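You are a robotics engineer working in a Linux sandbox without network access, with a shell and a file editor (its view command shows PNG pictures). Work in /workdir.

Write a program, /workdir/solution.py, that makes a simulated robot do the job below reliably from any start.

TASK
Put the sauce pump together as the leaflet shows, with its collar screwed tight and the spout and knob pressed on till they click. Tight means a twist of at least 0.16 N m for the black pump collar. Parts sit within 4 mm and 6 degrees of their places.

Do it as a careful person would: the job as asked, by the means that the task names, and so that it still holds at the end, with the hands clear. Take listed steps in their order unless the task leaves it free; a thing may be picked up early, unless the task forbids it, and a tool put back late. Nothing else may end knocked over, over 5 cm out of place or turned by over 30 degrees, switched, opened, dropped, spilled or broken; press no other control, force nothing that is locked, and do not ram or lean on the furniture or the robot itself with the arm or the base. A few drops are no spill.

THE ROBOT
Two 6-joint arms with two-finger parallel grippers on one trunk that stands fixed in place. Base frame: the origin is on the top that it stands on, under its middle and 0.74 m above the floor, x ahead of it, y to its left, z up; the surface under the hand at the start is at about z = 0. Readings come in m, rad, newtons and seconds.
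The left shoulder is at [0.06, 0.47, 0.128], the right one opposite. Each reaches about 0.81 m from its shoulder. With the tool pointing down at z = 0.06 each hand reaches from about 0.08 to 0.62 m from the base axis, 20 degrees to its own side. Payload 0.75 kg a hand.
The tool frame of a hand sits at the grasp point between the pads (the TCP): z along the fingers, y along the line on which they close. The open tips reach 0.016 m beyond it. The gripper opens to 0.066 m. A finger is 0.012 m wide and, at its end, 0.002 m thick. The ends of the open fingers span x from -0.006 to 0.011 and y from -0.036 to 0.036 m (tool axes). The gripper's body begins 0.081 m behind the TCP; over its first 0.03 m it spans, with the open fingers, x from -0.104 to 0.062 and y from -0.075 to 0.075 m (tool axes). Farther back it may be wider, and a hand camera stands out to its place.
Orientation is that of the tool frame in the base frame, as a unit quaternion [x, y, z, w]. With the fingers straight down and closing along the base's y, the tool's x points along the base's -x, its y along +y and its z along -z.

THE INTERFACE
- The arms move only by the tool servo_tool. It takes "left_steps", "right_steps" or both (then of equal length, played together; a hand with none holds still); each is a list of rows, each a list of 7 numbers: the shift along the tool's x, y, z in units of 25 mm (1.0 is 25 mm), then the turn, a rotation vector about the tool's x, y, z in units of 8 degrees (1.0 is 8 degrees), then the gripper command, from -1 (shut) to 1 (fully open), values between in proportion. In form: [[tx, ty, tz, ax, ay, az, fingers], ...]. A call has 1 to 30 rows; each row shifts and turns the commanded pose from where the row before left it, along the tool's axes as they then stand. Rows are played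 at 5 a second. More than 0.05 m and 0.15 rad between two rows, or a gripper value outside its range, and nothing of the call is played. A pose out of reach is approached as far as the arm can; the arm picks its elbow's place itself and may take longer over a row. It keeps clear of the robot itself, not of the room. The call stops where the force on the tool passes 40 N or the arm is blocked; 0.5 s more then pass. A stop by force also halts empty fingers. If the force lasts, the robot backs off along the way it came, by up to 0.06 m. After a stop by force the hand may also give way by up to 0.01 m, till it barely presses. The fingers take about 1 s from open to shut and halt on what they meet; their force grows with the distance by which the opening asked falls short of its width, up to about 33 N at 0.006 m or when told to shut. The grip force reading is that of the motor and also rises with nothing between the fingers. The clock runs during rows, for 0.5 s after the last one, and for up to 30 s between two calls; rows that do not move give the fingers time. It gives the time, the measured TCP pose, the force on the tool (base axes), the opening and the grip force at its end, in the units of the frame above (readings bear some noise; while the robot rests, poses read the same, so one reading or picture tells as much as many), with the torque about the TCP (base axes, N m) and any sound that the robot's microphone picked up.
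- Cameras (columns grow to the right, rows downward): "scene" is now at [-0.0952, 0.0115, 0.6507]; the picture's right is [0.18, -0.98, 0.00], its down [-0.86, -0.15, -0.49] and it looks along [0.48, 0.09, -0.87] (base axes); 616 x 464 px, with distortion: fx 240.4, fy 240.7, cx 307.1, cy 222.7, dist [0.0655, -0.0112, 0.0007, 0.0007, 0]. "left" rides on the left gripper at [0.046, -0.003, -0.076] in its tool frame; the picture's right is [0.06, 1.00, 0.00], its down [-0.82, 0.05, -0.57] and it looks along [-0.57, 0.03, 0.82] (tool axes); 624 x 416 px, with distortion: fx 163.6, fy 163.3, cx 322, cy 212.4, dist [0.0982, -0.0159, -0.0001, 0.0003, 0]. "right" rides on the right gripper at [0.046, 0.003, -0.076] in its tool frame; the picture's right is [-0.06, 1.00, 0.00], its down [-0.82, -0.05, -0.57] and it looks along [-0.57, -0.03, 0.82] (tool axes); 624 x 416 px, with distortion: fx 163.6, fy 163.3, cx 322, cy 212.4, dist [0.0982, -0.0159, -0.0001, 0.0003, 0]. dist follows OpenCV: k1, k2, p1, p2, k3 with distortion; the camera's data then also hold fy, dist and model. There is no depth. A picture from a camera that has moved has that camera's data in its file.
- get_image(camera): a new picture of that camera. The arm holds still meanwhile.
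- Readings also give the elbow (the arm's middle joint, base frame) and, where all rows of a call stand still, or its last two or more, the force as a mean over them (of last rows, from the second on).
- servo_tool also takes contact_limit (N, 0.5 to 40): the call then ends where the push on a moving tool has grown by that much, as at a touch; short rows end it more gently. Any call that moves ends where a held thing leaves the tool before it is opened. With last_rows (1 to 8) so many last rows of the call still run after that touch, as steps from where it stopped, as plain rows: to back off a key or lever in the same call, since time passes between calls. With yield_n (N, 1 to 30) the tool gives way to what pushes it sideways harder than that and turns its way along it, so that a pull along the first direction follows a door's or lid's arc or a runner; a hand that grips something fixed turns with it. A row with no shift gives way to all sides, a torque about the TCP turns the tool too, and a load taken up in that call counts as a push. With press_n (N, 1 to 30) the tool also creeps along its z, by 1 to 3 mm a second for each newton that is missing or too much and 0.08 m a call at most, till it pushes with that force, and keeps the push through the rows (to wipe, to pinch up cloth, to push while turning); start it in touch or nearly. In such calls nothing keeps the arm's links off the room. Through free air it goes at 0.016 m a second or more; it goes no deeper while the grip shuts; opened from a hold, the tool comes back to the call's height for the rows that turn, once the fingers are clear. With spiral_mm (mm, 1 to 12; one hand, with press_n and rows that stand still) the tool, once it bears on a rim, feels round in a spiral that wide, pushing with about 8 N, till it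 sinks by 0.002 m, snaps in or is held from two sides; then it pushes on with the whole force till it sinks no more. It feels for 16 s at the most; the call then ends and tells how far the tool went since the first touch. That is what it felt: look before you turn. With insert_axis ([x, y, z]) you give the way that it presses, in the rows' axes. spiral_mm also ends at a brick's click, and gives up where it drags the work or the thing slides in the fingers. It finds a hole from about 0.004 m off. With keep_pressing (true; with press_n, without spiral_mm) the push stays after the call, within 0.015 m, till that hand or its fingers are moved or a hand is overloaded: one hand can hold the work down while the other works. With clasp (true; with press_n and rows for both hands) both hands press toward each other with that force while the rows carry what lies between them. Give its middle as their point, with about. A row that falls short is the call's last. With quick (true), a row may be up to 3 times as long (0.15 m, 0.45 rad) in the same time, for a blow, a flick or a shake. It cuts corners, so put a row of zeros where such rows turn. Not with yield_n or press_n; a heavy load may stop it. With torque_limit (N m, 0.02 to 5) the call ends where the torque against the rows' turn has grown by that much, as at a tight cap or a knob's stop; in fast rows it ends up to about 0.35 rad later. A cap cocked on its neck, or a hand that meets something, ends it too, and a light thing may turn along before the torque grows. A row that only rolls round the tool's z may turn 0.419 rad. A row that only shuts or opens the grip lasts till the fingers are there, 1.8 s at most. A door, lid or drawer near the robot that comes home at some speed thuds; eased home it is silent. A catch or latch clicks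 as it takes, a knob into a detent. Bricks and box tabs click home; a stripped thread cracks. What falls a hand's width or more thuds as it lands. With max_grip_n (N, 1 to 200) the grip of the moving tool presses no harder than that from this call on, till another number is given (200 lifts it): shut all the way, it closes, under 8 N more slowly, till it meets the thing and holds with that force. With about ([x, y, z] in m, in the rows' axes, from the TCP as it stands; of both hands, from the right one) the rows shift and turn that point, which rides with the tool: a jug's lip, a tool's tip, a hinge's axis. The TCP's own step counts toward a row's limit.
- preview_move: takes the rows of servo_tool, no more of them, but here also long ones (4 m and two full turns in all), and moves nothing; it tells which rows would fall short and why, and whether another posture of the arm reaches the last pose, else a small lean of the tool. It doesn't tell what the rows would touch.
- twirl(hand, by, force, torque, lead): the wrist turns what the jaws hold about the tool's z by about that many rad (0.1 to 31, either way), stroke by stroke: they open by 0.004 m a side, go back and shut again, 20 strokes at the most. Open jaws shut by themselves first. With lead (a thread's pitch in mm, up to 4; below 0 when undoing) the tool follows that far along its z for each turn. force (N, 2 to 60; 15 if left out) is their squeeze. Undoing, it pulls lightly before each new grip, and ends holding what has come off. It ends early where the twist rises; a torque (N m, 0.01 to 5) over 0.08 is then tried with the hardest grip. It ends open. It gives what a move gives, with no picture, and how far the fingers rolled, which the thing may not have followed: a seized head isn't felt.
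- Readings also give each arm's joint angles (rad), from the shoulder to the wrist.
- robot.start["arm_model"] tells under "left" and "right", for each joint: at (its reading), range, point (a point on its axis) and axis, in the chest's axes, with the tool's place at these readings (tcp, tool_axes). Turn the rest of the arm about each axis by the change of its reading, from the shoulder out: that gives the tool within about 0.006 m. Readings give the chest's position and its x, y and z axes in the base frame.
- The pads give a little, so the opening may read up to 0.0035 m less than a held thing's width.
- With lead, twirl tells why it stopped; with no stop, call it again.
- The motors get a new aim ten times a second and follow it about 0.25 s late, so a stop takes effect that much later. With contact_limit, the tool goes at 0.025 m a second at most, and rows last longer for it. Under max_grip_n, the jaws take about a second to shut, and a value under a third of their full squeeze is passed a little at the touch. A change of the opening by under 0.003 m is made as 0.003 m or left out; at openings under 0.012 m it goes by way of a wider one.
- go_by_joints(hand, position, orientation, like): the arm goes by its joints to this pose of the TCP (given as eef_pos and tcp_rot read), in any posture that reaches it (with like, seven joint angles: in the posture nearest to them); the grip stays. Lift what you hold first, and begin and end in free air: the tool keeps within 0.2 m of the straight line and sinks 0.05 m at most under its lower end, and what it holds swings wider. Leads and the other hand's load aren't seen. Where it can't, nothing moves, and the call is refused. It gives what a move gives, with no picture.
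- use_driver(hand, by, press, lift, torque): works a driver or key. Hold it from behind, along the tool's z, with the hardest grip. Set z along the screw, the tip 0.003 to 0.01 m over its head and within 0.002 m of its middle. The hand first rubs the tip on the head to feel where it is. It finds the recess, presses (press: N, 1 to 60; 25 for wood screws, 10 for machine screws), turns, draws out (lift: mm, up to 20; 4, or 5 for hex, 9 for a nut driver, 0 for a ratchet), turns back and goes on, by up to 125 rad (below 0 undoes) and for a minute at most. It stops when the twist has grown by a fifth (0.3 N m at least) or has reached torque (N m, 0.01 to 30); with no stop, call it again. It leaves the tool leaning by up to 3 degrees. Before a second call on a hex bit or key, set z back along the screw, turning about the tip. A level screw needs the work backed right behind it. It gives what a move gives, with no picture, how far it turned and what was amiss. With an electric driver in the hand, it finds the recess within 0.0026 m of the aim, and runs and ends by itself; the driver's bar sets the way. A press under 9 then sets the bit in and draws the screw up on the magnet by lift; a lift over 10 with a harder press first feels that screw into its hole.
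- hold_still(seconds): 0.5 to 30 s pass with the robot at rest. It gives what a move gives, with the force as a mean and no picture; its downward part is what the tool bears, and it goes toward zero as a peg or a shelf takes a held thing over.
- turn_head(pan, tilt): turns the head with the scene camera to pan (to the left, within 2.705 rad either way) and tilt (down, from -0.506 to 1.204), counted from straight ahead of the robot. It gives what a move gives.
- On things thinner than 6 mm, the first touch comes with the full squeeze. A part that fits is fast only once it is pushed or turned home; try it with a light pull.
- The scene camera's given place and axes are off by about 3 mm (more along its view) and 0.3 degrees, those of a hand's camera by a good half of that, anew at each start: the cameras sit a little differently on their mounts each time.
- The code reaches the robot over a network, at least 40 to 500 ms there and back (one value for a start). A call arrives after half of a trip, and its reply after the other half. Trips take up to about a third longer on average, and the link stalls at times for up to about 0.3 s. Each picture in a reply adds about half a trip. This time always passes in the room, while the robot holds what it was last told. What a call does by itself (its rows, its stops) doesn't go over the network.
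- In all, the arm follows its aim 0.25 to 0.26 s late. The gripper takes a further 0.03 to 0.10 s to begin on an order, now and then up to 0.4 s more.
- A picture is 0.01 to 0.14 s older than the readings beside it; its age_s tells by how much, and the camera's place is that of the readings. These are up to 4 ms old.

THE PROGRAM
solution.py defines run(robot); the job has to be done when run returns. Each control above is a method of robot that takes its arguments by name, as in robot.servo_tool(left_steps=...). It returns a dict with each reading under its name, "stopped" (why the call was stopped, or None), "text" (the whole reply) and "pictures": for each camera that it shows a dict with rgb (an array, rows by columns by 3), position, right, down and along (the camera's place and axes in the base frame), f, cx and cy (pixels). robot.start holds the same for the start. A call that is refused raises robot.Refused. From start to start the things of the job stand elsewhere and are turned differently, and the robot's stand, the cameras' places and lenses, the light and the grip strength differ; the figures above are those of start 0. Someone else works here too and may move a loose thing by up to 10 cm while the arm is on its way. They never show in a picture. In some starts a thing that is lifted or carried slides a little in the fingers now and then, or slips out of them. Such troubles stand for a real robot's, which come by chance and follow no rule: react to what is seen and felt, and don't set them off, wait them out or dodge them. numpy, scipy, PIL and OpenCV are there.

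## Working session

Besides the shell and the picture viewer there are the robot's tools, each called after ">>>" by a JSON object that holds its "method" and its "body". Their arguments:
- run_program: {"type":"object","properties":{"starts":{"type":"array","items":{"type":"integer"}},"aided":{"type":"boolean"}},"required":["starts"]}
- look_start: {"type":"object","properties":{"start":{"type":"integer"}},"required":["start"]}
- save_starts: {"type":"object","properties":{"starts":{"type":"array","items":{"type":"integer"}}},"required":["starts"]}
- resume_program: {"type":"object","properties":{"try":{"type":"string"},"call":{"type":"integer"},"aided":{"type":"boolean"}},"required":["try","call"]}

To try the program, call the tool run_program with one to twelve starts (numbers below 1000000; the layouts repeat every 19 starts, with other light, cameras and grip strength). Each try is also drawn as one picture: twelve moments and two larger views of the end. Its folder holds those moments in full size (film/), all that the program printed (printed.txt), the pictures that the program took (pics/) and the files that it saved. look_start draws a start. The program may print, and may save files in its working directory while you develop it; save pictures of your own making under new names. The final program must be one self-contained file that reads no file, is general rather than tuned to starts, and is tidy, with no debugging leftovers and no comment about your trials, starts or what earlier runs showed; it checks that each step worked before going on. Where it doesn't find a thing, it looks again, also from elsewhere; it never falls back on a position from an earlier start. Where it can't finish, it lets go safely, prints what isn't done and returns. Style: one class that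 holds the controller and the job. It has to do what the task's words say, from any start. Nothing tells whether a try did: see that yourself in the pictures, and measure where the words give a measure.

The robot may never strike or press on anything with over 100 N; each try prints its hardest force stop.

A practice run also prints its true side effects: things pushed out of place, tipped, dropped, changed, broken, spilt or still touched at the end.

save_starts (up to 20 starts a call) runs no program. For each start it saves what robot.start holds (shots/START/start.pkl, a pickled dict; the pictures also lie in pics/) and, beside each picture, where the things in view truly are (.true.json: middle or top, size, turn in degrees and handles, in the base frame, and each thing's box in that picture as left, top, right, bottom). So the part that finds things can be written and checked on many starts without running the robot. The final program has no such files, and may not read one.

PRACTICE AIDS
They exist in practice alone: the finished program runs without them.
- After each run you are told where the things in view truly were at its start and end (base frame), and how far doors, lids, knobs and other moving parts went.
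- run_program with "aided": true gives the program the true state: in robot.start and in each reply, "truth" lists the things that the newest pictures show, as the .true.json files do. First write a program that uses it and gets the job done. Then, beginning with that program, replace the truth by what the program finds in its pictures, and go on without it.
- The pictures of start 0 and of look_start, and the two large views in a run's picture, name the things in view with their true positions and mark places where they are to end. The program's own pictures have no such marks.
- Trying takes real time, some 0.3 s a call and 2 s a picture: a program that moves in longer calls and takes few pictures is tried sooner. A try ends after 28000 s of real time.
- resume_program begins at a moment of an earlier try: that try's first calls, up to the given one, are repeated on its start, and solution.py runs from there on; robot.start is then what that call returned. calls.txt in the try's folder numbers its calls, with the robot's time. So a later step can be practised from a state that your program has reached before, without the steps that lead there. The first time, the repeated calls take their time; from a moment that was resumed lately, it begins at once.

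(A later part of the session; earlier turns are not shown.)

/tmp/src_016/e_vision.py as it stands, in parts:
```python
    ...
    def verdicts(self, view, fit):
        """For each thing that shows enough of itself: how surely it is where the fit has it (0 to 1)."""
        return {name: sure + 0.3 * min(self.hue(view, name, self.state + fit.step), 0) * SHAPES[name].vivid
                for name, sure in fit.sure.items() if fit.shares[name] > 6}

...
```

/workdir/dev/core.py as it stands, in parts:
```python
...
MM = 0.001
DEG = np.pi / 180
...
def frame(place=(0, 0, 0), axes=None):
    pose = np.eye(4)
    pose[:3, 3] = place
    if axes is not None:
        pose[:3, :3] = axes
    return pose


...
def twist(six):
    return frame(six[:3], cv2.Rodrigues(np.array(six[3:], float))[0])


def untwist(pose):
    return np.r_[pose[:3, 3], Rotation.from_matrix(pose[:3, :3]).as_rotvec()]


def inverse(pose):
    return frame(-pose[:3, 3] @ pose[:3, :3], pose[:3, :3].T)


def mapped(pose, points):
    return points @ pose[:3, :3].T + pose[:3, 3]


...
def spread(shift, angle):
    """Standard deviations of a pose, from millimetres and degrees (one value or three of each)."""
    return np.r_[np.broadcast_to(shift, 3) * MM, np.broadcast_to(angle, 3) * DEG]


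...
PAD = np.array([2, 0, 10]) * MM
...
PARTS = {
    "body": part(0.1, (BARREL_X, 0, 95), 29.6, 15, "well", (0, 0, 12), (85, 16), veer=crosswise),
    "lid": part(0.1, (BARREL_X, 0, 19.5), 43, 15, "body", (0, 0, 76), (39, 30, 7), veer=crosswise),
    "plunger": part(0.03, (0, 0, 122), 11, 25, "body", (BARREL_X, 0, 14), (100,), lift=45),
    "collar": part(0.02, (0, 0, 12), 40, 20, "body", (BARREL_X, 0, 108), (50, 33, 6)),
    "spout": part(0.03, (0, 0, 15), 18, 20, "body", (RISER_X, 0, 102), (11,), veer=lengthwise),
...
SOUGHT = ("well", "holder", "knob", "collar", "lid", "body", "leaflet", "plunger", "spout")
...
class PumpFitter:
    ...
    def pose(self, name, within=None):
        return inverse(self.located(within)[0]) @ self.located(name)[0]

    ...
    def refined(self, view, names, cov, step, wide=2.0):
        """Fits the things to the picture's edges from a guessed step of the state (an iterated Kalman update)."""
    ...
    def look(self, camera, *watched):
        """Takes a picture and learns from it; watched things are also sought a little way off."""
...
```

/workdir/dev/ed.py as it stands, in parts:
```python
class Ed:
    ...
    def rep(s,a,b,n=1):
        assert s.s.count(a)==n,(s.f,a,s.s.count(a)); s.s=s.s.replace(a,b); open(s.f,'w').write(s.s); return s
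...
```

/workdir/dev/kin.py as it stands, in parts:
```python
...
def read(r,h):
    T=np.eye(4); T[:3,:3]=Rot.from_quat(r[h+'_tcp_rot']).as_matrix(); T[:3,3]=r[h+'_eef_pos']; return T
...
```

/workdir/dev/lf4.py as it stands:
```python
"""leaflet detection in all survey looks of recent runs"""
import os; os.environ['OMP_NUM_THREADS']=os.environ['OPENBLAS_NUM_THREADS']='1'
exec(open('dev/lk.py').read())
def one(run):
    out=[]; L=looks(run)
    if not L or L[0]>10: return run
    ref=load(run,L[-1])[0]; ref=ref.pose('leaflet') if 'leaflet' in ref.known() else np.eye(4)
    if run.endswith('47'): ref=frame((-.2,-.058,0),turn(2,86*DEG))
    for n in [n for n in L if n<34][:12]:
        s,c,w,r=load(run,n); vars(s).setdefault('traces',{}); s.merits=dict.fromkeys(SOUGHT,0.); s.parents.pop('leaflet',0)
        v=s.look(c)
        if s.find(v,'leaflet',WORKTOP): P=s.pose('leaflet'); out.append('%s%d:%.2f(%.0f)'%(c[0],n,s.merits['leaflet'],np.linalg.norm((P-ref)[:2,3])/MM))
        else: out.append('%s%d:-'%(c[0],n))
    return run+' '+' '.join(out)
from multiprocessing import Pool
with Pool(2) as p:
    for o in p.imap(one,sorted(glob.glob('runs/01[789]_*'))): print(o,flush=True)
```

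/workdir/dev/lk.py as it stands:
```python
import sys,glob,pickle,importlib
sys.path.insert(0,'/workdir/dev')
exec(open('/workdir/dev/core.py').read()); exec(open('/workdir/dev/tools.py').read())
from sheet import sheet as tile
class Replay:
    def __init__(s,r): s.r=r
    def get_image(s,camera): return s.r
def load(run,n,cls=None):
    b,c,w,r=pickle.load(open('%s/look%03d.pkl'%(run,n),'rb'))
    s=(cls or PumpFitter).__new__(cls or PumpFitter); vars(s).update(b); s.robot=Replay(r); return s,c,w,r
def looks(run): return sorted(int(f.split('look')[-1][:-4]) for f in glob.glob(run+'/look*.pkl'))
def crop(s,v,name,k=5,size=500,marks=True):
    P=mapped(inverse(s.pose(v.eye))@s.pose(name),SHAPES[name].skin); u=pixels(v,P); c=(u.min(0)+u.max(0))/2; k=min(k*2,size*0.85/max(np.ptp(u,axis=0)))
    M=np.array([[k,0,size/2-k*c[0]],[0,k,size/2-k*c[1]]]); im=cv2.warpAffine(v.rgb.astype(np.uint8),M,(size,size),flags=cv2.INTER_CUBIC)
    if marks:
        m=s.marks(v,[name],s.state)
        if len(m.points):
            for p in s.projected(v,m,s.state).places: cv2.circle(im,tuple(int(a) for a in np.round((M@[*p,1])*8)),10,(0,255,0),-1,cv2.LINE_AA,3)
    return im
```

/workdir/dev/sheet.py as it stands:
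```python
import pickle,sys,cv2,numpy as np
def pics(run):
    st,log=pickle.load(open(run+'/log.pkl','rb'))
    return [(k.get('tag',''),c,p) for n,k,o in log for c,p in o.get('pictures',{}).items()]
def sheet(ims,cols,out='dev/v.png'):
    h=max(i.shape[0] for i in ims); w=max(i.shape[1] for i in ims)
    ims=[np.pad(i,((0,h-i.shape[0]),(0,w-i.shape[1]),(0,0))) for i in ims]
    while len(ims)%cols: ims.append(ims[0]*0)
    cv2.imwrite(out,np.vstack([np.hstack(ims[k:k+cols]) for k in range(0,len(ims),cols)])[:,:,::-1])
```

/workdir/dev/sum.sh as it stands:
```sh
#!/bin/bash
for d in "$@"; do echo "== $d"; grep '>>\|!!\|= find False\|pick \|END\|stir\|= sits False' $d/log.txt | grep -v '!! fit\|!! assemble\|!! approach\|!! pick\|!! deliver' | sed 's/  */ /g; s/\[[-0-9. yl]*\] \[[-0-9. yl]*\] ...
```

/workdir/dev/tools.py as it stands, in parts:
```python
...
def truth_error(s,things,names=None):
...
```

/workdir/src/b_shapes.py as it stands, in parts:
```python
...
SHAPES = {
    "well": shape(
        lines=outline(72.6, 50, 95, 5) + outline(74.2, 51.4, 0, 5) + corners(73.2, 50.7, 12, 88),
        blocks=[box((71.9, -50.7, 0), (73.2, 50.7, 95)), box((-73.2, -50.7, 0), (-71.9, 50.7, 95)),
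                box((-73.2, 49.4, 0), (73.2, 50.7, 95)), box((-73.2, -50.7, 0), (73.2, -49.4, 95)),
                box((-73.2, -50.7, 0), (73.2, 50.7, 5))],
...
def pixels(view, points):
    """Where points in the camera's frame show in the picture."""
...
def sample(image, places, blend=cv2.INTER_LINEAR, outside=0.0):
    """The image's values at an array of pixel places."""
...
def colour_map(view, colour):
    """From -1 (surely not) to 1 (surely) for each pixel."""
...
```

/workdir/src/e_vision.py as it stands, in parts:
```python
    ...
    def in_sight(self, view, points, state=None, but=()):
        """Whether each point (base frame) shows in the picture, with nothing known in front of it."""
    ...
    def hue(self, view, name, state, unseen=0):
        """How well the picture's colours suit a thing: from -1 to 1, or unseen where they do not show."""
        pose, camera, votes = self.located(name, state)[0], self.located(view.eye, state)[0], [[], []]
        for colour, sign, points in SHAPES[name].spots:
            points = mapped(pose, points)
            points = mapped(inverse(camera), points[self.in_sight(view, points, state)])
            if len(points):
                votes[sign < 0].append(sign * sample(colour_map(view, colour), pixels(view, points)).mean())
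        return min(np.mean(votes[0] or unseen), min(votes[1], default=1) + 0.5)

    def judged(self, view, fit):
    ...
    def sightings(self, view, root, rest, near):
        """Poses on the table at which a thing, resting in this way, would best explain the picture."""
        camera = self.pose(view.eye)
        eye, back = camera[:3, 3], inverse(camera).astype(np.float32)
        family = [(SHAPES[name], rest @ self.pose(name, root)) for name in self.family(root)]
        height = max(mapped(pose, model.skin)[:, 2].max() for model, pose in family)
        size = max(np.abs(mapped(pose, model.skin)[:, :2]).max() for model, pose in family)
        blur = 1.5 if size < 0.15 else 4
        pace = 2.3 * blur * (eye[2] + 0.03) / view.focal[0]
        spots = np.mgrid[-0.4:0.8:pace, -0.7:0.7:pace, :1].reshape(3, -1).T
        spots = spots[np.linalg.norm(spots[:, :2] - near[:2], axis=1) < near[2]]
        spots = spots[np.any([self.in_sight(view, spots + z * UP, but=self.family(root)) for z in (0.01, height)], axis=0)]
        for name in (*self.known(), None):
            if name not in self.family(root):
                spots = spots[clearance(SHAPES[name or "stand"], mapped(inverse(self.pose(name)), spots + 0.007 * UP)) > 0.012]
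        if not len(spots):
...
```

```bash
cd /workdir && python3 - <<'E'
exec(open('dev/ed.py').read())
Ed('src/e_vision.py').rep("blur = 1.5 if size < 0.15 else 4","blur = 1.5 if size < 0.15 else 2.5").rep('''            points = mapped(pose, points)
            points = mapped(inverse(camera), points[self.in_sight(view, points, state)])
            if len(points):
                votes[sign < 0].append(sign * sample(colour_map(view, colour), pixels(view, points)).mean())
''','''            points = mapped(pose, points)
            seen = self.in_sight(view, points, state)
            if seen.mean() > 0.3:
                places = pixels(view, mapped(inverse(camera), points[seen]))
                votes[sign < 0].append(sign * sample(colour_map(view, colour), places).mean())
''')
E
dev/build.sh dev/tools.py dev/dbg.py dev/x2.py; python3 dev/lf4.py; python3 dev/t4.py > /tmp/t4.txt; cat /tmp/t4.txt | cut -c1-330
```

```text
runs/017_start0 s6:0.83(637)
runs/017_start2 s6:0.78(583)
runs/017_start3 s6:0.80(542)
runs/017_start9 s6:-
runs/018_start0 s6:0.83(6) l9:0.74(4) l11:- l13:0.76(2) r16:0.74(6) r18:- r20:0.69(4) s22:0.83(4) r24:- r26:- r29:- r32:-
runs/018_start2 s6:0.78(5) s8:0.81(5) l11:0.69(5) l13:- l15:0.68(4) r18:0.74(5) r20:- r22:0.60(4) s24:0.81(4) l26:- l28:- l31:-
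runs/018_start3 s6:0.80(1) l9:0.75(1) l11:- l13:0.77(8) r16:0.78(5) r18:- r20:0.74(7) s22:0.80(1) l24:- l26:- l29:- l32:-
runs/018_start9 s6:- s8:- s10:- s12:0.72(6) s14:0.61(5) s16:0.71(3) l19:- l21:- l23:- r26:- r28:- r30:-
runs/019_start38 s6:0.85(3) l9:0.76(2) l11:- l13:0.78(7) r16:0.79(1) r18:- r20:0.72(2) s22:0.84(3) r24:- r26:- r29:- r32:-
runs/019_start40 s6:0.75(8) s8:0.81(4) l11:0.78(3) l13:- l15:0.79(3) r18:0.79(4) r20:- r22:0.70(2) s24:0.80(2) l26:- l28:- l31:-
runs/019_start41 s6:0.82(1) s8:0.81(1) l11:0.78(1) l13:- l15:0.72(9) r18:0.79(3) r20:- r22:0.75(7) s24:0.81(1) l26:- l28:- l31:-
runs/019_start45 s6:0.80(13) l9:0.78(6) l11:- l13:0.79(5) r16:0.74(12) r18:- r20:0.60(4) s22:0.82(4) l24:- l26:- l29:- l32:-
runs/019_start47 s6:- s8:- s10:- s12:0.74(6) s14:0.58(110) s16:0.72(6) l19:- l21:- l23:- r26:- r28:- r30:-
runs/019_start48 s6:0.80(8) s8:0.82(5) l11:0.78(6) l13:- l15:- r18:0.72(6) r20:- r22:0.66(9) s24:0.82(4) l26:- l28:- l31:-
0 well@0 0.82 6/1 | holder@0 0.86 6/-0 | knob@0 0.80 6/0 | collar@0 0.81 7/0 | lid@0 0.84 7/0 | body@0 0.86 6/1 | leaflet@0 0.84 10/0 17.1s MISSING [] low ['l2:plunger 0.36']
1 well@0 0.77 4/0 | holder@0 0.86 8/0 | knob@0 0.78 5/0 | collar@0 0.82 5/0 | lid@0 0.85 3/0 | body@0 0.86 7/-0 | leaflet@0 0.82 2/0 16.0s MISSING [] low []
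2 well@0 0.59 6/0 | holder@0 0.76 4/-0 | knob@0 0.81 4/0 | collar@0 0.82 4/0 | lid@0 0.84 4/-0 | body@0 0.85 9/-0 | leaflet@0 0.81 5/0 18.2s MISSING [] low []
3 well@0 0.78 3/0 | holder@0 0.85 3/0 | knob@0 0.82 4/0 | collar@0 0.75 4/0 | lid@0 0.84 4/0 | body@0 0.79 2/-1 | leaflet@0 0.82 8/-0 19.5s MISSING [] low []
4 well@0 0.77 4/-0 | holder@0 0.79 5/0 | knob@0 0.82 5/0 | collar@0 0.84 4/0 | lid@0 0.86 5/-1 | body@0 0.86 5/1 | leaflet@0 0.83 4/-0 23.6s MISSING [] low []
5 well@0 0.58 3/0 | holder@0 0.85 4/-0 | knob@0 0.82 3/0 | collar@0 0.83 3/0 | lid@0 0.81 2/0 | body@0 0.86 4/0 | leaflet@0 0.80 3/0 15.8s MISSING [] low []
6 well@0 0.59 4/-0 | holder@0 0.79 3/-1 | knob@0 0.81 3/0 | collar@0 0.81 3/0 | lid@0 0.85 2/-1 | body@0 0.84 3/-1 | leaflet@0 0.78 4/-1 23.6s MISSING [] low ['r6:lid 0.49']
7 well@0 0.86 6/0 | holder@0 0.86 7/-0 | knob@0 0.82 5/0 | collar@0 0.84 5/0 | lid@0 0.86 3/0 | body@0 0.85 5/0 | leaflet@0 0.78 1/0 25.6s MISSING [] low []
8 well@0 0.64 4/1 | holder@0 0.81 6/-0 | knob@0 0.80 4/0 | collar@0 0.78 7/0 | lid@0 0.82 3/1 | body@0 0.80 6/1 | leaflet@0 0.82 3/-0 13.7s MISSING [] low []
9 well@0 0.84 4/0 | holder@0 0.82 5/-0 | knob@0 0.74 5/0 | collar@0 0.72 4/0 | lid@0 0.78 5/0 | body@0 0.88 3/-0 33.9s MISSING ['leaflet'] low []
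10 well@0 0.69 4/-0 | holder@0 0.85 3/0 | knob@0 0.80 3/0 | collar@0 0.81 3/0 | lid@0 0.84 3/1 | body@0 0.84 3/1 | leaflet@1 0.78 6/-0 23.4s MISSING [] low []
11 well@0 0.77 1/0 | holder@0 0.71 3/0 | knob@0 0.81 2/0 | collar@0 0.81 2/0 | lid@0 0.86 0/0 | body@0 0.82 2/-0 | leaflet@0 0.80 4/1 22.7s MISSING [] low []
12 well@0 0.78 6/0 | holder@0 0.84 7/-0 | knob@0 0.81 5/0 | collar@0 0.81 6/0 | lid@0 0.86 5/0 | body@0 0.83 9/-1 | leaflet@0 0.78 2/0 17.1s MISSING [] low ['r8:lid 0.41']
13 well@0 0.66 4/1 | holder@0 0.82 7/-0 | knob@0 0.82 5/0 | collar@0 0.82 6/0 | lid@0 0.88 5/0 | body@0 0.86 6/1 | leaflet@0 0.71 2/1 22.8s MISSING [] low []
14 well@0 0.79 4/-0 | holder@0 0.76 5/-0 | knob@0 0.82 4/0 | collar@0 0.82 4/0 | lid@0 0.86 3/0 | body@0 0.82 6/2 | leaflet@0 0.80 4/1 24.3s MISSING [] low []
15 well@0 0.58 8/1 | holder@0 0.83 7/0 | knob@0 0.81 7/0 | collar@0 0.82 7/0 | lid@0 0.85 8/1 | body@0 0.86 10/-0 | leaflet@0 0.79 11/1 20.3s MISSING [] low []
16 well@0 0.71 4/-0 | holder@0 0.87 5/0 | knob@0 0.79 5/0 | collar@0 0.82 4/0 | lid@0 0.84 3/0 | body@0 0.85 9/-1 | leaflet@0 0.83 4/-1 16.0s MISSING [] low []
17 well@0 0.80 6/1 | holder@0 0.86 8/0 | knob@0 0.81 6/0 | collar@0 0.81 7/0 | lid@0 0.87 5/-0 | body@0 0.81 10/2 | leaflet@0 0.80 6/0 17.6s MISSING [] low []
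18 well@0 0.80 8/-0 | holder@0 0.78 7/-1 | knob@0 0.79 8/0 | lid@0 0.86 6/-0 | body@0 0.83 9/0 | leaflet@0 0.80 4/0 | collar@2 0.78 4/0 28.8s MISSING [] low []
```

```bash
cd /workdir && cat > dev/sl.py <<'E'
"""slide test: perturb the held part's estimate, see whether look recovers it. usage: sl.py N seed [names]"""
import os; os.environ['OMP_NUM_THREADS']=os.environ['OPENBLAS_NUM_THREADS']='1'
exec(open('/workdir/dev/lk.py').read())
os.chdir('/workdir'); cv2.setNumThreads(1)
def cases(names=PARTS):
    out=[]
    for run in sorted(glob.glob('runs/01[89]_*')+glob.glob('runs/01[456]_*')+glob.glob('runs/0[2-9]*')):
        log=open(run+'/log.txt').read().split('\n') if os.path.exists(run+'/log.txt') else []
        seen={}
        for l in log:
            if ' in hand ' in l:
                n=int(l.split()[0]); name=l.split('in hand ')[1].split()[0]
                if os.path.exists('%s/look%03d.pkl'%(run,n)) and name in names: seen.setdefault(name,[]).append(n)
        for name,ns in seen.items(): out+=[(run,n,name) for n in ns[:3]]
    return out
def fix(s):
    for k,v in dict(merits=dict.fromkeys(SOUGHT,.8),done=set(),clicked=set(),traces={}).items(): vars(s).setdefault(k,v)
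    return s
def rawscore(s,v,name):
    f=s.refined(v,[name],s.cov*1e-6,np.zeros_like(s.state)); return f.score
def one(a):
    (run,n,name),seed=a; rng=np.random.default_rng(seed)
    try: s,c,w,r=load(run,n)
    except Exception as e: return None
    fix(s)
    if c=='scene' or s.parents[name]!=c: return None
    v=s.look(c); ref=s.pose(name,c); v0=v.verdicts.get(name,0); e=truth_error(s,r.get('truth',[])); s0=rawscore(s,v,name); im0=crop(s,v,name,size=300)
    if name in e and np.abs(e[name][:3]).max()>5: return None
    s,c,w,r=load(run,n); fix(s); big=rng.random()<.3
    k=2 if big else 1
    d=twist(np.r_[rng.uniform(-1,1,3)*[4,0,6]*k*MM,rng.uniform(-1,1,3)*[2,(10,40)[big],5*k]*DEG])
    s.anchors[name]=frame(PAD)@d@frame(-PAD)@s.anchors[name]
    t=time.process_time(); v=s.look(c,name); P=s.pose(name,c); sk=SHAPES[name].skin; t=time.process_time()-t
    def miss(P):
        if SHAPES[name].period: return np.linalg.norm(mapped(P,sk)-mapped(ref,sk),axis=1).max()
        ax=np.array([[0,0,0],[0,0,sk[:,2].max()]]); return np.linalg.norm(mapped(P,ax)-mapped(ref,ax),axis=1).max()
    return run,n,name,big,np.round(untwist(d)/spread(1,1)),'miss %.1f'%(miss(P)/MM),'v0 %.2f v %.2f score %.1f -> %.1f'%(v0,v.verdicts.get(name,0),s0,rawscore(s,v,name)),'%.0fs'%t,miss(P)/MM,v0,v.verdicts.get(name,0),np.hstack([im0,crop(s,v,name,size=300)])
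if __name__=='__main__':
    from multiprocessing import Pool
    C=cases(sys.argv[3].split(',') if len(sys.argv)>3 else PARTS); rng=np.random.default_rng(int(sys.argv[2])); jobs=[(C[i],k) for k,i in enumerate(np.resize(rng.permutation(len(C)),int(sys.argv[1])))]
    with Pool(2) as p: R=[r for r in p.imap(one,jobs) if r]
    ims=[]
    for name in PARTS:
        X=[r for r in R if r[2]==name]
        print(name,len(X),'small ok %d/%d'%(sum(r[8]<2.5 for r in X if not r[3]),sum(not r[3] for r in X)),'big ok %d/%d'%(sum(r[8]<2.5 for r in X if r[3]),sum(r[3] for r in X)),'v0',np.round(np.percentile([r[9] for r in X],[0,25,50]),2) if X else '')
        for r in X:
            if r[8]>=2.5: print('   ',*r[:8]); ims.append(r[-1])
    if ims: tile(ims[:15],3,'dev/v.png')
E
time python3 dev/sl.py 60 0 plunger,spout
```

```text
body 0 small ok 0/0 big ok 0/0 v0 
lid 0 small ok 0/0 big ok 0/0 v0 
plunger 27 small ok 9/19 big ok 4/8 v0 [0.74 0.8  0.82]
    runs/014_start10 101 plunger True [ -3.   0. -10.   0.  18.  -6.] miss 5.0 v0 0.80 v 0.81 score 31.7 -> 32.1 0s
    runs/019_start48 121 plunger True [-4.  0.  2. -2. -5. -0.] miss 5.2 v0 0.84 v 0.84 score 33.9 -> 32.3 1s
    runs/019_start40 167 plunger False [-1.  0.  4.  1.  1.  3.] miss 4.4 v0 0.86 v 0.86 score 33.9 -> 33.4 1s
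    runs/019_start48 125 plunger False [-3.  0. -2. -1. -2. -1.] miss 6.1 v0 0.80 v 0.82 score 31.2 -> 31.6 0s
    runs/014_start4 100 plunger False [ 1. -0. -5.  1.  7. -3.] miss 4.2 v0 0.81 v 0.82 score 29.4 -> 30.7 0s
    runs/014_start10 97 plunger False [-1. -0. -2.  2.  6. -5.] miss 3.6 v0 0.87 v 0.85 score 36.4 -> 36.3 1s
    runs/019_start38 127 plunger False [ 3.  0. -6. -2. -3.  4.] miss 6.2 v0 0.85 v 0.82 score 34.2 -> 32.6 1s
    runs/019_start38 129 plunger True [  0.   0.  -6.  -1. -38.  -2.] miss 19.1 v0 0.77 v 0.70 score 29.0 -> 21.9 2s
    runs/019_start40 173 plunger True [-1. -0.  2.  1. 29. -3.] miss 6.8 v0 0.81 v 0.80 score 30.4 -> 28.2 1s
    runs/016_start1 94 plunger False [ 1. -0.  2. -1. -1.  5.] miss 4.3 v0 0.83 v 0.80 score 32.2 -> 29.5 0s
    runs/014_start4 98 plunger False [-2.  0.  2.  2. -9.  3.] miss 4.6 v0 0.82 v 0.81 score 30.1 -> 30.0 1s
    runs/016_start1 98 plunger False [-0.  0.  2. -2. 10.  3.] miss 5.7 v0 0.75 v 0.74 score 26.6 -> 25.0 2s
    runs/014_start10 101 plunger False [ 3.  0.  6. -1.  3. -4.] miss 6.0 v0 0.80 v 0.82 score 31.7 -> 31.9 0s
    runs/014_start10 99 plunger False [-4.  0.  3.  0. -5.  1.] miss 16.4 v0 0.80 v 0.70 score 32.0 -> 22.6 2s
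collar 0 small ok 0/0 big ok 0/0 v0 
spout 22 small ok 14/18 big ok 0/4 v0 [0.73 0.8  0.82]
    runs/014_start10 309 spout False [ 3. -0. -5.  0. -7.  2.] miss 13.2 v0 0.81 v 0.72 score 22.6 -> 19.5 1s
    runs/019_start48 371 spout True [ -1.  -0.   1.  -0. -34.  -8.] miss 3.2 v0 0.81 v 0.80 score 21.6 -> 21.1 1s
    runs/019_start48 373 spout True [ -8.  -0.  -3.  -2. -25.  10.] miss 3.0 v0 0.82 v 0.81 score 23.5 -> 23.7 1s
    runs/019_start45 348 spout False [ 0. -0. -2.  0.  6. -3.] miss 2.5 v0 0.80 v 0.81 score 25.6 -> 26.9 1s
    runs/019_start45 354 spout True [-4. -0. 11. -1. 29. -7.] miss 37.0 v0 0.74 v 0.61 score 22.7 -> 19.0 2s
    runs/019_start40 390 spout False [0. 0. 4. 0. 6. 3.] miss 8.7 v0 0.82 v 0.79 score 27.8 -> 21.2 0s
    runs/016_start1 294 spout False [-3. -0.  1.  2. -8.  1.] miss 3.4 v0 0.75 v 0.70 score 25.6 -> 24.8 1s
    runs/019_start40 393 spout True [ 4. -0. 10. -2. 13.  6.] miss 2.7 v0 0.82 v 0.80 score 27.9 -> 26.2 0s
knob 0 small ok 0/0 big ok 0/0 v0 
real	0m27.547s
user	0m52.771s
sys	0m1.113s
```

View /workdir/dev/v.png

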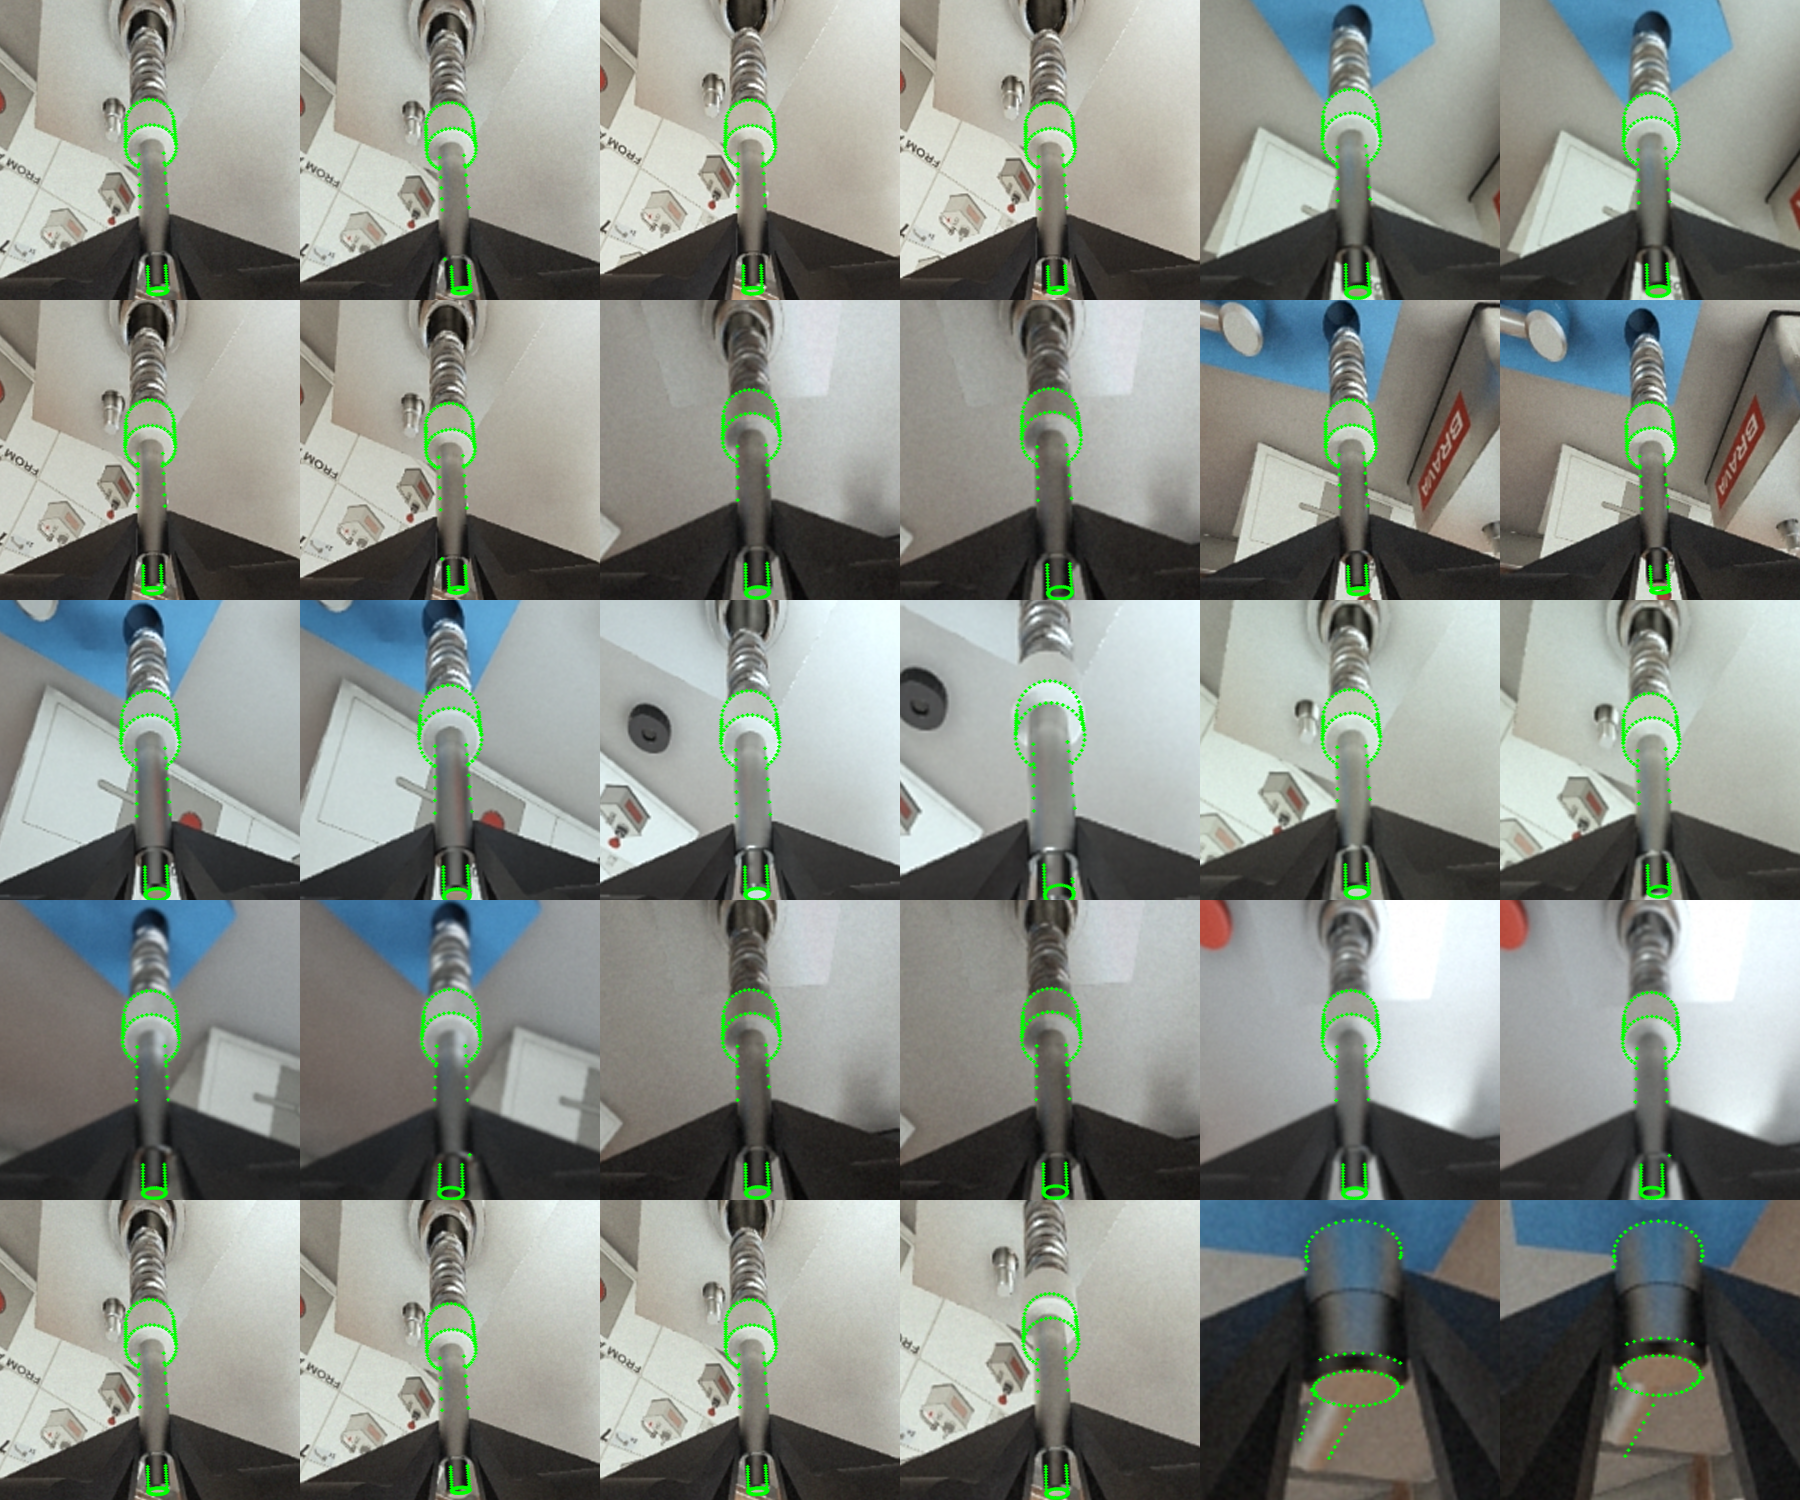

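```bash
cd /workdir && dev/sum.sh runs/019_start38 runs/019_start40 runs/019_start45 runs/019_start48 | cut -c1-130; grep -n "lower lid" -A45 runs/019_start40/log.txt | cut -c1-170 | head -110
```

```text
== runs/019_start38
 22 64 pick body {cost=0.061 hand=right tilt=15 heading=90}
 68 147 = sits False 0.0s
 69 147 pick lid {cost=0.4065 hand=left tilt=15 heading=60}
101 209 = sits False 0.0s
102 213 stir left  0.0025 0.02618
112 232 pick plunger {cost=0.006457 hand=right tilt=22.5 heading=120}
167 331 pick collar {cost=0.03589 hand=left tilt=22.5 heading=285}
331 682 pick spout {cost=0.1012 hand=right tilt=15 heading=165}
351 719 = sits False 0.0s
352 722 stir right  0.0025 0.02618
364 750 >> heard: snap
370 760 pick knob {cost=0.08909 hand=right tilt=22.5 heading=105}
399 815 >> heard: snap
405 832 END [('well', [0.333, -0.054, 0.048], -63.0, 0), ('body', [0.334, -0.052, 0.069], -63.0, 0), ('lid', [0.334, -0.053, 0.1],
== runs/019_start40
 24 66 pick body {cost=0.05489 hand=left tilt=15 heading=270}
 71 148 pick lid {cost=0.1769 hand=right tilt=15 heading=90}
106 216 = sits False 0.0s
107 219 stir right  0.0025 0.02618
116 255 = sits False 0.0s
119 260 !! lower Trouble('the lid has slid in the fingers')
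143 296 = sits False 0.0s
144 299 stir right  0.0025 0.02618
157 334 pick plunger {cost=0.008108 hand=right tilt=22.5 heading=150}
207 421 pick collar {cost=0.03291 hand=right tilt=15 heading=75}
379 777 pick spout {cost=0.1703 hand=right tilt=22.5 heading=15}
382 790 = find False 0.0s
404 830 = sits False 0.0s
405 836 stir right  0.0025 0.02618
419 881 >> heard: snap
425 890 pick knob {cost=0.008675 hand=left tilt=22.5 heading=285}
447 942 = sits False 0.0s
448 946 stir left  0.0025 0
457 961 = sits False 0.0s
465 976 = sits False 0.0s
466 978 stir left  0.0035 0
480 1006 >> heard: snap
486 1022 END [('well', [0.363, 0.014, 0.048], -162.0, 0), ('body', [0.364, 0.014, 0.069], 18.0, 0), ('lid', [0.364, 0.014, 0.1], 1
== runs/019_start45
 22 65 pick body {cost=0.9561 hand=left tilt=22.5 heading=45}
 69 142 = sits False 0.0s
 70 142 pick lid {cost=0.2967 hand=left tilt=22.5 heading=75}
108 203 pick plunger {cost=0.02453 hand=right tilt=22.5 heading=105}
158 283 pick collar {cost=0.02944 hand=right tilt=15 heading=90}
338 612 pick spout {cost=0.1092 hand=right tilt=15 heading=165}
358 646 = sits False 0.0s
359 650 stir right  0.0025 0.02618
367 671 = sits False 0.0s
370 676 !! lower Trouble('the spout has slid in the fingers')
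382 694 = sits False 0.0s
383 697 stir right  0.0025 0.02618
394 720 >> heard: snap
400 729 pick knob {cost=0.03885 hand=left tilt=22.5 heading=315}
430 784 >> heard: snap
436 800 END [('well', [0.385, -0.052, 0.048], -90.0, 0), ('body', [0.387, -0.051, 0.069], -90.0, 0), ('lid', [0.386, -0.052, 0.1],
== runs/019_start48
 24 61 pick body {cost=0.08827 hand=left tilt=22.5 heading=270}
 71 136 pick lid {cost=0.07532 hand=left tilt=15 heading=270}
108 197 pick plunger {cost=0.1003 hand=right tilt=30 heading=120}
159 284 pick collar {cost=0.03504 hand=right tilt=22.5 heading=60}
358 670 pick spout {cost=0.5268 hand=right tilt=30 heading=15}
389 730 >> heard: snap
395 740 pick knob {cost=0.09656 hand=right tilt=22.5 heading=75}
423 792 >> heard: snap
429 809 END [('well', [0.434, 0.018, 0.048], -152.0, 0), ('body', [0.435, 0.019, 0.069], 27.0, 0), ('lid', [0.434, 0.019, 0.1], 27
184: 85   181     lower lid {cost=0.03889 hand=right}
185- 85   181      park left
186- 85   181      travel right [333.8 8.2 177.8 y111 l164.9]
187- 86   188       glide right z 175.2 err [ 0.3  0.3 -3. ] 0.4 F [11.9 15.   1.6] w 43.5 T -0.01
188- 87   188      look right well:0.80 lid:0.78 knob:0.85 | err body(-0.3 0.3 0.8 0.3 0.3) lid(-0.4 -0.5 -0.3 0.5 0.1)
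189- 87   188         on well body [-0.1 0.1 12.8 y-1 l0.3]
190- 87   188         in hand lid grip pt [ 2.9  0.1 10.2] axis [-0.263  0.007 -0.965] world [364.7 20.7 146.7 y18 l0.1]
191- 88   190      glide right z 172.2 err [ 0.4 -0.3  0.5] 0.2 F [10.7 14.8  1.6] w 43.5 T -0.04
192- 89   192      push  right z 167.2 err [ 0.2 -0.4 -0.6] 0.3 F [6.9 7.7 1.1] w 43.5 T -0.03
193- 90   193      push  right z 166.7 err [-0.  -0.1  3. ] 0.1 F [4.4 4.9 0.1] w 43.5 T -0.04
194- 91   193      look right well:0.79 body:0.80 lid:0.77 knob:0.81 | err body(-0.2 0.2 0.5 0.3 0.3) lid(-0.1 -0.4 -0.3 0.2 0.1)
195- 91   193         on well body [-0.0 0.1 12.5 y-0 l0.3]
196- 91   193         in hand lid grip pt [ 2.9  0.1 10.1] axis [-0.261  0.007 -0.965] world [364.2 19.7 137.7 y18 l0.1]
197- 92   196      push  right z 162.5 err [-0.1  0.2  3. ] 0.1 F [7.  9.7 1.3] w 43.5 T -0.01
198- 93   198      push  right z 158.1 err [-0.   0.3  2.6] 0.1 F [8.  9.9 0.8] w 43.5 T -0.04
199- 94   198      look right well:0.80 body:0.87 lid:0.80 | err body(-0.2 0.2 0.4 0.3 0.2) lid(0.0 -0.3 -0.4 0.2 0.2)
200- 94   198         on well body [0.0 0.1 12.4 y-0 l0.2]
201- 94   198         in hand lid grip pt [ 2.9  0.2 10.1] axis [-0.261  0.008 -0.965] world [364.2 19.9 128.6 y18 l0.2]
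202- 95   200      push  right z 152.3 err [-0.4  0.1  1. ] 0.2 F [ 7.9 10.1  0.9] w 43.5 T -0.03
203- 96   202      push  right z 148.1 err [-0.4 -0.1  0.8] 0.2 F [6.7 9.8 0.8] w 43.5 T -0.03
204- 97   204      push  right z 139.2 err [-0.3 -0.3 -4.1] 0.2 F [ 1.9  1.2 -0.2] w 43.5 T -0.04
205- 98   205      push  right z 137.7 err [-0.1 -0.  -1.7] 0.1 F [1.7 1.7 1.9] w 43.5 T -0.02
206- 99   207      push  right z 134.5 err [-0.1 -0.1 -0.9] 0.1 F [1.  2.  1.5] w 43.5 T -0.00
207-100   208      push  right z 134.1 err [0.6 0.4 3.1] 0.4 F [-3.6 -2.5  5.6] w 43.5 T -0.05
208-101   208      look right well:0.76 body:0.83 lid:0.83 | err body(-0.1 -0.8 0.5 0.4 0.3) lid(-0.1 0.3 -0.9 0.6 0.4)
209-101   208         on well body [0.2 0.1 12.5 y-0 l0.3]
210-101   208         in hand lid grip pt [ 2.9  0.2 10.2] axis [-0.261  0.008 -0.965] world [364.9 20.5 104.1 y19 l0.4]
211-102   211      push  right z 130.8 err [0.6 0.1 3.6] 0.3 F [6.3 8.5 0.7] w 43.5 T 0.01
212-103   213      push  right z 124.0 err [ 0.1 -0.   1. ] 0.2 F [-5.6 -8.2 -1.3] w 43.5 T 0.04
213-104   214      push  right z 120.8 err [ 0.3 -0.2  1.8] 0.2 F [-3.9 -5.9  6.2] w 43.5 T 0.00
214-105   216      push  right z 120.7 err [ 0.3 -0.3  5.7] 0.5 F [ 1.1  0.4 14.3] w 43.5 T -0.03
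215-106   216      look right well:0.82 body:0.83 lid:0.82 | err lid(-0.4 0.4 -0.3 0.5 0.2)
216-106   216         in hand lid grip pt [ 2.9  0.4 10.1] axis [-0.198  0.006 -0.98 ] world [363.5 20.3 91.7 y19 l4.2]
217-106   216      sits lid {cost=0.03889 hand=right}
218-106   216      = sits False 0.0s
219-107   219      push  right z 121.2 err [-0.2  0.5  2.6] 0.3 F [ -7.9 -13.1   0.5] w 43.5 T -0.01
220-107   219      stir right [334.9 8.0 118.7 y113 l168.6] [363.9 17.6 91.2 y19 l0.3] 0.0025 0.02618
221-108   224       push  right z 121.1 err [0.1 0.6 2.4] 0.8 F [-0.1 -0.2  0. ] w 43.5 T -0.11
222-109   230       push  right z 120.7 err [-1.   0.8  2. ] 0.5 F [-4.6 -5.8  6.3] w 43.5 T -0.03
223-110   235       push  right z 120.6 err [-0.   0.6  2. ] 0.4 F [ 8.9 11.7  2.8] w 43.5 T 0.02
224-111   241       push  right z 120.4 err [-3.2  1.6  1.7] 0.7 F [ -6.3 -10.    3.2] w 43.5 T -0.10
225-112   246       push  right z 120.2 err [-0.7  0.7  1.6] 0.4 F [ 9.4 14.2  1.7] w 43.5 T -0.05
226-113   252       push  right z 120.2 err [-2.   0.3  1.6] 1.1 F [ -9.8 -15.3   2.2] w 43.5 T 0.07
227-114   253       push  right z 119.9 err [0.2 0.3 1.3] 0.7 F [ 8.2 11.2  3.1] w 43.5 T 0.13
228-115   255      push  right z 119.8 err [0.1 0.3 5.2] 0.8 F [2.2 1.5 7. ] w 43.5 T 0.07
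229-116   255      look right well:0.88 body:0.80 lid:0.80 | err lid(-1.5 -0.1 -0.9 -0.0 0.2)
--
253:121   264     lower lid {cost=0.1325 hand=right}
254-121   264      park left
255-121   264      travel right [334.1 10.2 176.1 y114 l173.6]
256-122   266       glide right z 173.4 err [ 1.7 -0.  -2.7] 0.5 F [13.  17.9  3.6] w 43.5 T -0.02
257-123   266      look right body:0.87 lid:0.79 knob:0.80 | err body(-0.1 -0.9 0.6 1.1 0.5) lid(-0.4 -0.4 -1.2 0.6 -0.3)
258-123   266         on well body [0.6 1.5 12.6 y0 l0.5]
259-123   266         in hand lid grip pt [3.8 0.3 8.9] axis [-0.1    0.009 -0.995] world [365.8 19.1 144.8 y19 l0.7]
260-124   269      glide right z 170.2 err [ 0.2 -0.3  0.1] 0.3 F [11.5 17.4  3.9] w 43.5 T 0.01
261-125   270      push  right z 167.7 err [-0.3  0.3  1.5] 0.3 F [11.  16.3  2.9] w 43.5 T -0.02
262-126   272      push  right z 163.1 err [-0.3  0.3  0.9] 0.2 F [12.4 17.3  2.8] w 43.5 T -0.02
263-127   272      look right body:0.90 lid:0.81 knob:0.81 | err body(-0.1 -0.8 0.6 1.1 0.5) lid(-0.5 -1.0 -1.3 0.3 -0.3)
264-127   272         on well body [0.7 1.5 12.6 y0 l0.5]
265-127   272         in hand lid grip pt [3.8 0.3 8.9] axis [-0.099  0.009 -0.995] world [363.8 20.5 134.7 y19 l0.7]
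266-128   275      push  right z 158.6 err [-1.1 -0.9  0.5] 0.2 F [11.4 17.4  1.2] w 43.5 T -0.03
267-129   276      push  right z 155.7 err [-0.6  0.   1.6] 0.4 F [5.6 6.5 1.4] w 43.5 T 0.01
268-130   276      look right body:0.87 lid:0.81 knob:0.83 | err body(-0.1 -0.9 0.6 1.1 0.4) lid(-0.9 -0.8 -0.4 0.2 -0.1)
269-130   276         on well body [0.6 1.4 12.6 y0 l0.4]
270-130   276         in hand lid grip pt [3.8 0.3 8.8] axis [-0.098  0.009 -0.995] world [363.4 20.7 127.6 y19 l0.9]
271-131   279      push  right z 153.1 err [-0.7 -0.1  3. ] 0.2 F [-2.4 -2.7 -2.1] w 43.5 T -0.03
272-132   281      push  right z 144.3 err [-0.2  0.  -1.8] 0.3 F [10.  13.2  0.7] w 43.5 T -0.00
273-133   282      push  right z 144.0 err [-0.3 -0.2  1.9] 0.3 F [ 7.8 11.9  0.8] w 43.5 T -0.01
274-134   284      push  right z 136.9 err [-0.2  0.  -1.2] 0.3 F [10.4 16.   1.2] w 43.5 T 0.02
275-135   285      push  right z 135.2 err [-1.2  0.2  1.2] 0.4 F [11.5 14.8  1.7] w 43.5 T -0.02
276-136   287      push  right z 130.0 err [-0.1  0.1  0.4] 0.1 F [-1.9 -1.8 -0.2] w 43.5 T 0.01
277-137   287      look right body:0.84 lid:0.83 knob:0.84 | err body(-0.1 -0.8 0.6 1.1 0.6) lid(-0.8 -1.0 -0.0 0.7 0.1)
278-137   287         on well body [0.6 1.6 12.6 y0 l0.6]
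279-137   287         in hand lid grip pt [3.8 0.2 8.8] axis [-0.098  0.009 -0.995] world [364.4 19.4 102.0 y19 l0.1]
280-138   290      push  right z 127.0 err [-0.5  0.5  1.4] 0.2 F [1.8 4.4 0.5] w 43.5 T -0.05
281-139   291      push  right z 120.4 err [-0.   0.6 -1.1] 0.2 F [5.2 8.1 2.8] w 43.5 T -0.01
282-140   293      push  right z 119.7 err [-0.   0.2  2.1] 0.3 F [ 9.2 13.4  4.1] w 43.5 T -0.02
283-141   294      push  right z 119.5 err [-0.1  0.1  5.9] 0.8 F [5.2 9.9 8.5] w 43.5 T 0.00
284-142   296      push  right z 119.3 err [-0.2  0.   9.7] 0.9 F [ 3.3  3.9 16.9] w 43.5 T 0.02
285-143   296      look right body:0.82 lid:0.82 | err lid(-0.8 -0.7 -1.0 0.2 -0.1)
286-143   296         in hand lid grip pt [ 4.  -0.   8.7] axis [-0.042 -0.002 -0.999] world [364.2 20.4 91.1 y18 l3.9]
287-143   296      sits lid {cost=0.1325 hand=right}
288-143   296      = sits False 0.0s
289-144   299      push  right z 119.1 err [-0.3  0.3  2.8] 0.3 F [ -7.8 -12.3  -1.4] w 43.5 T 0.07
290-144   299      stir right [333.5 10.7 116.4 y106 l177.6] [363.9 17.5 90.6 y19 l0.3] 0.0025 0.02618
291-145   304       push  right z 119.0 err [-0.6 -0.9  2.5] 0.6 F [ 1.8  3.5 -2.9] w 43.5 T -0.11
292-146   310       push  right z 117.6 err [-0.5 -0.9  1.2] 0.9 F [-6.7 -9.5 -1.2] w 43.5 T 0.13
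293-147   315       push  right z 117.4 err [ 0.5 -2.2  0.9] 1.1 F [-2.6 -4.1 -6.9] w 43.5 T 0.26
294-148   321       push  right z 115.5 err [-1.5 -0.9 -0.9] 1.0 F [-4.6 -7.2 -0.4] w 43.5 T -0.08
295-149   322       push  right z 115.1 err [ 0.1 -0.9 -1.3] 0.8 F [ 3.5  5.1 -3.8] w 43.5 T -0.01
296-150   324      push  right z 115.0 err [ 0.1 -0.8  2.7] 0.3 F [ 6.9 12.2  2.4] w 43.5 T 0.01
297-151   326      push  right z 114.7 err [ 0.3 -0.8  6.4] 0.1 F [ 7.3 10.4  6.3] w 43.5 T 0.00
298-152   326      look right well:0.35 body:0.84 lid:0.83 knob:0.77 | err lid(-0.8 -0.5 -0.7 0.8 0.7)
```

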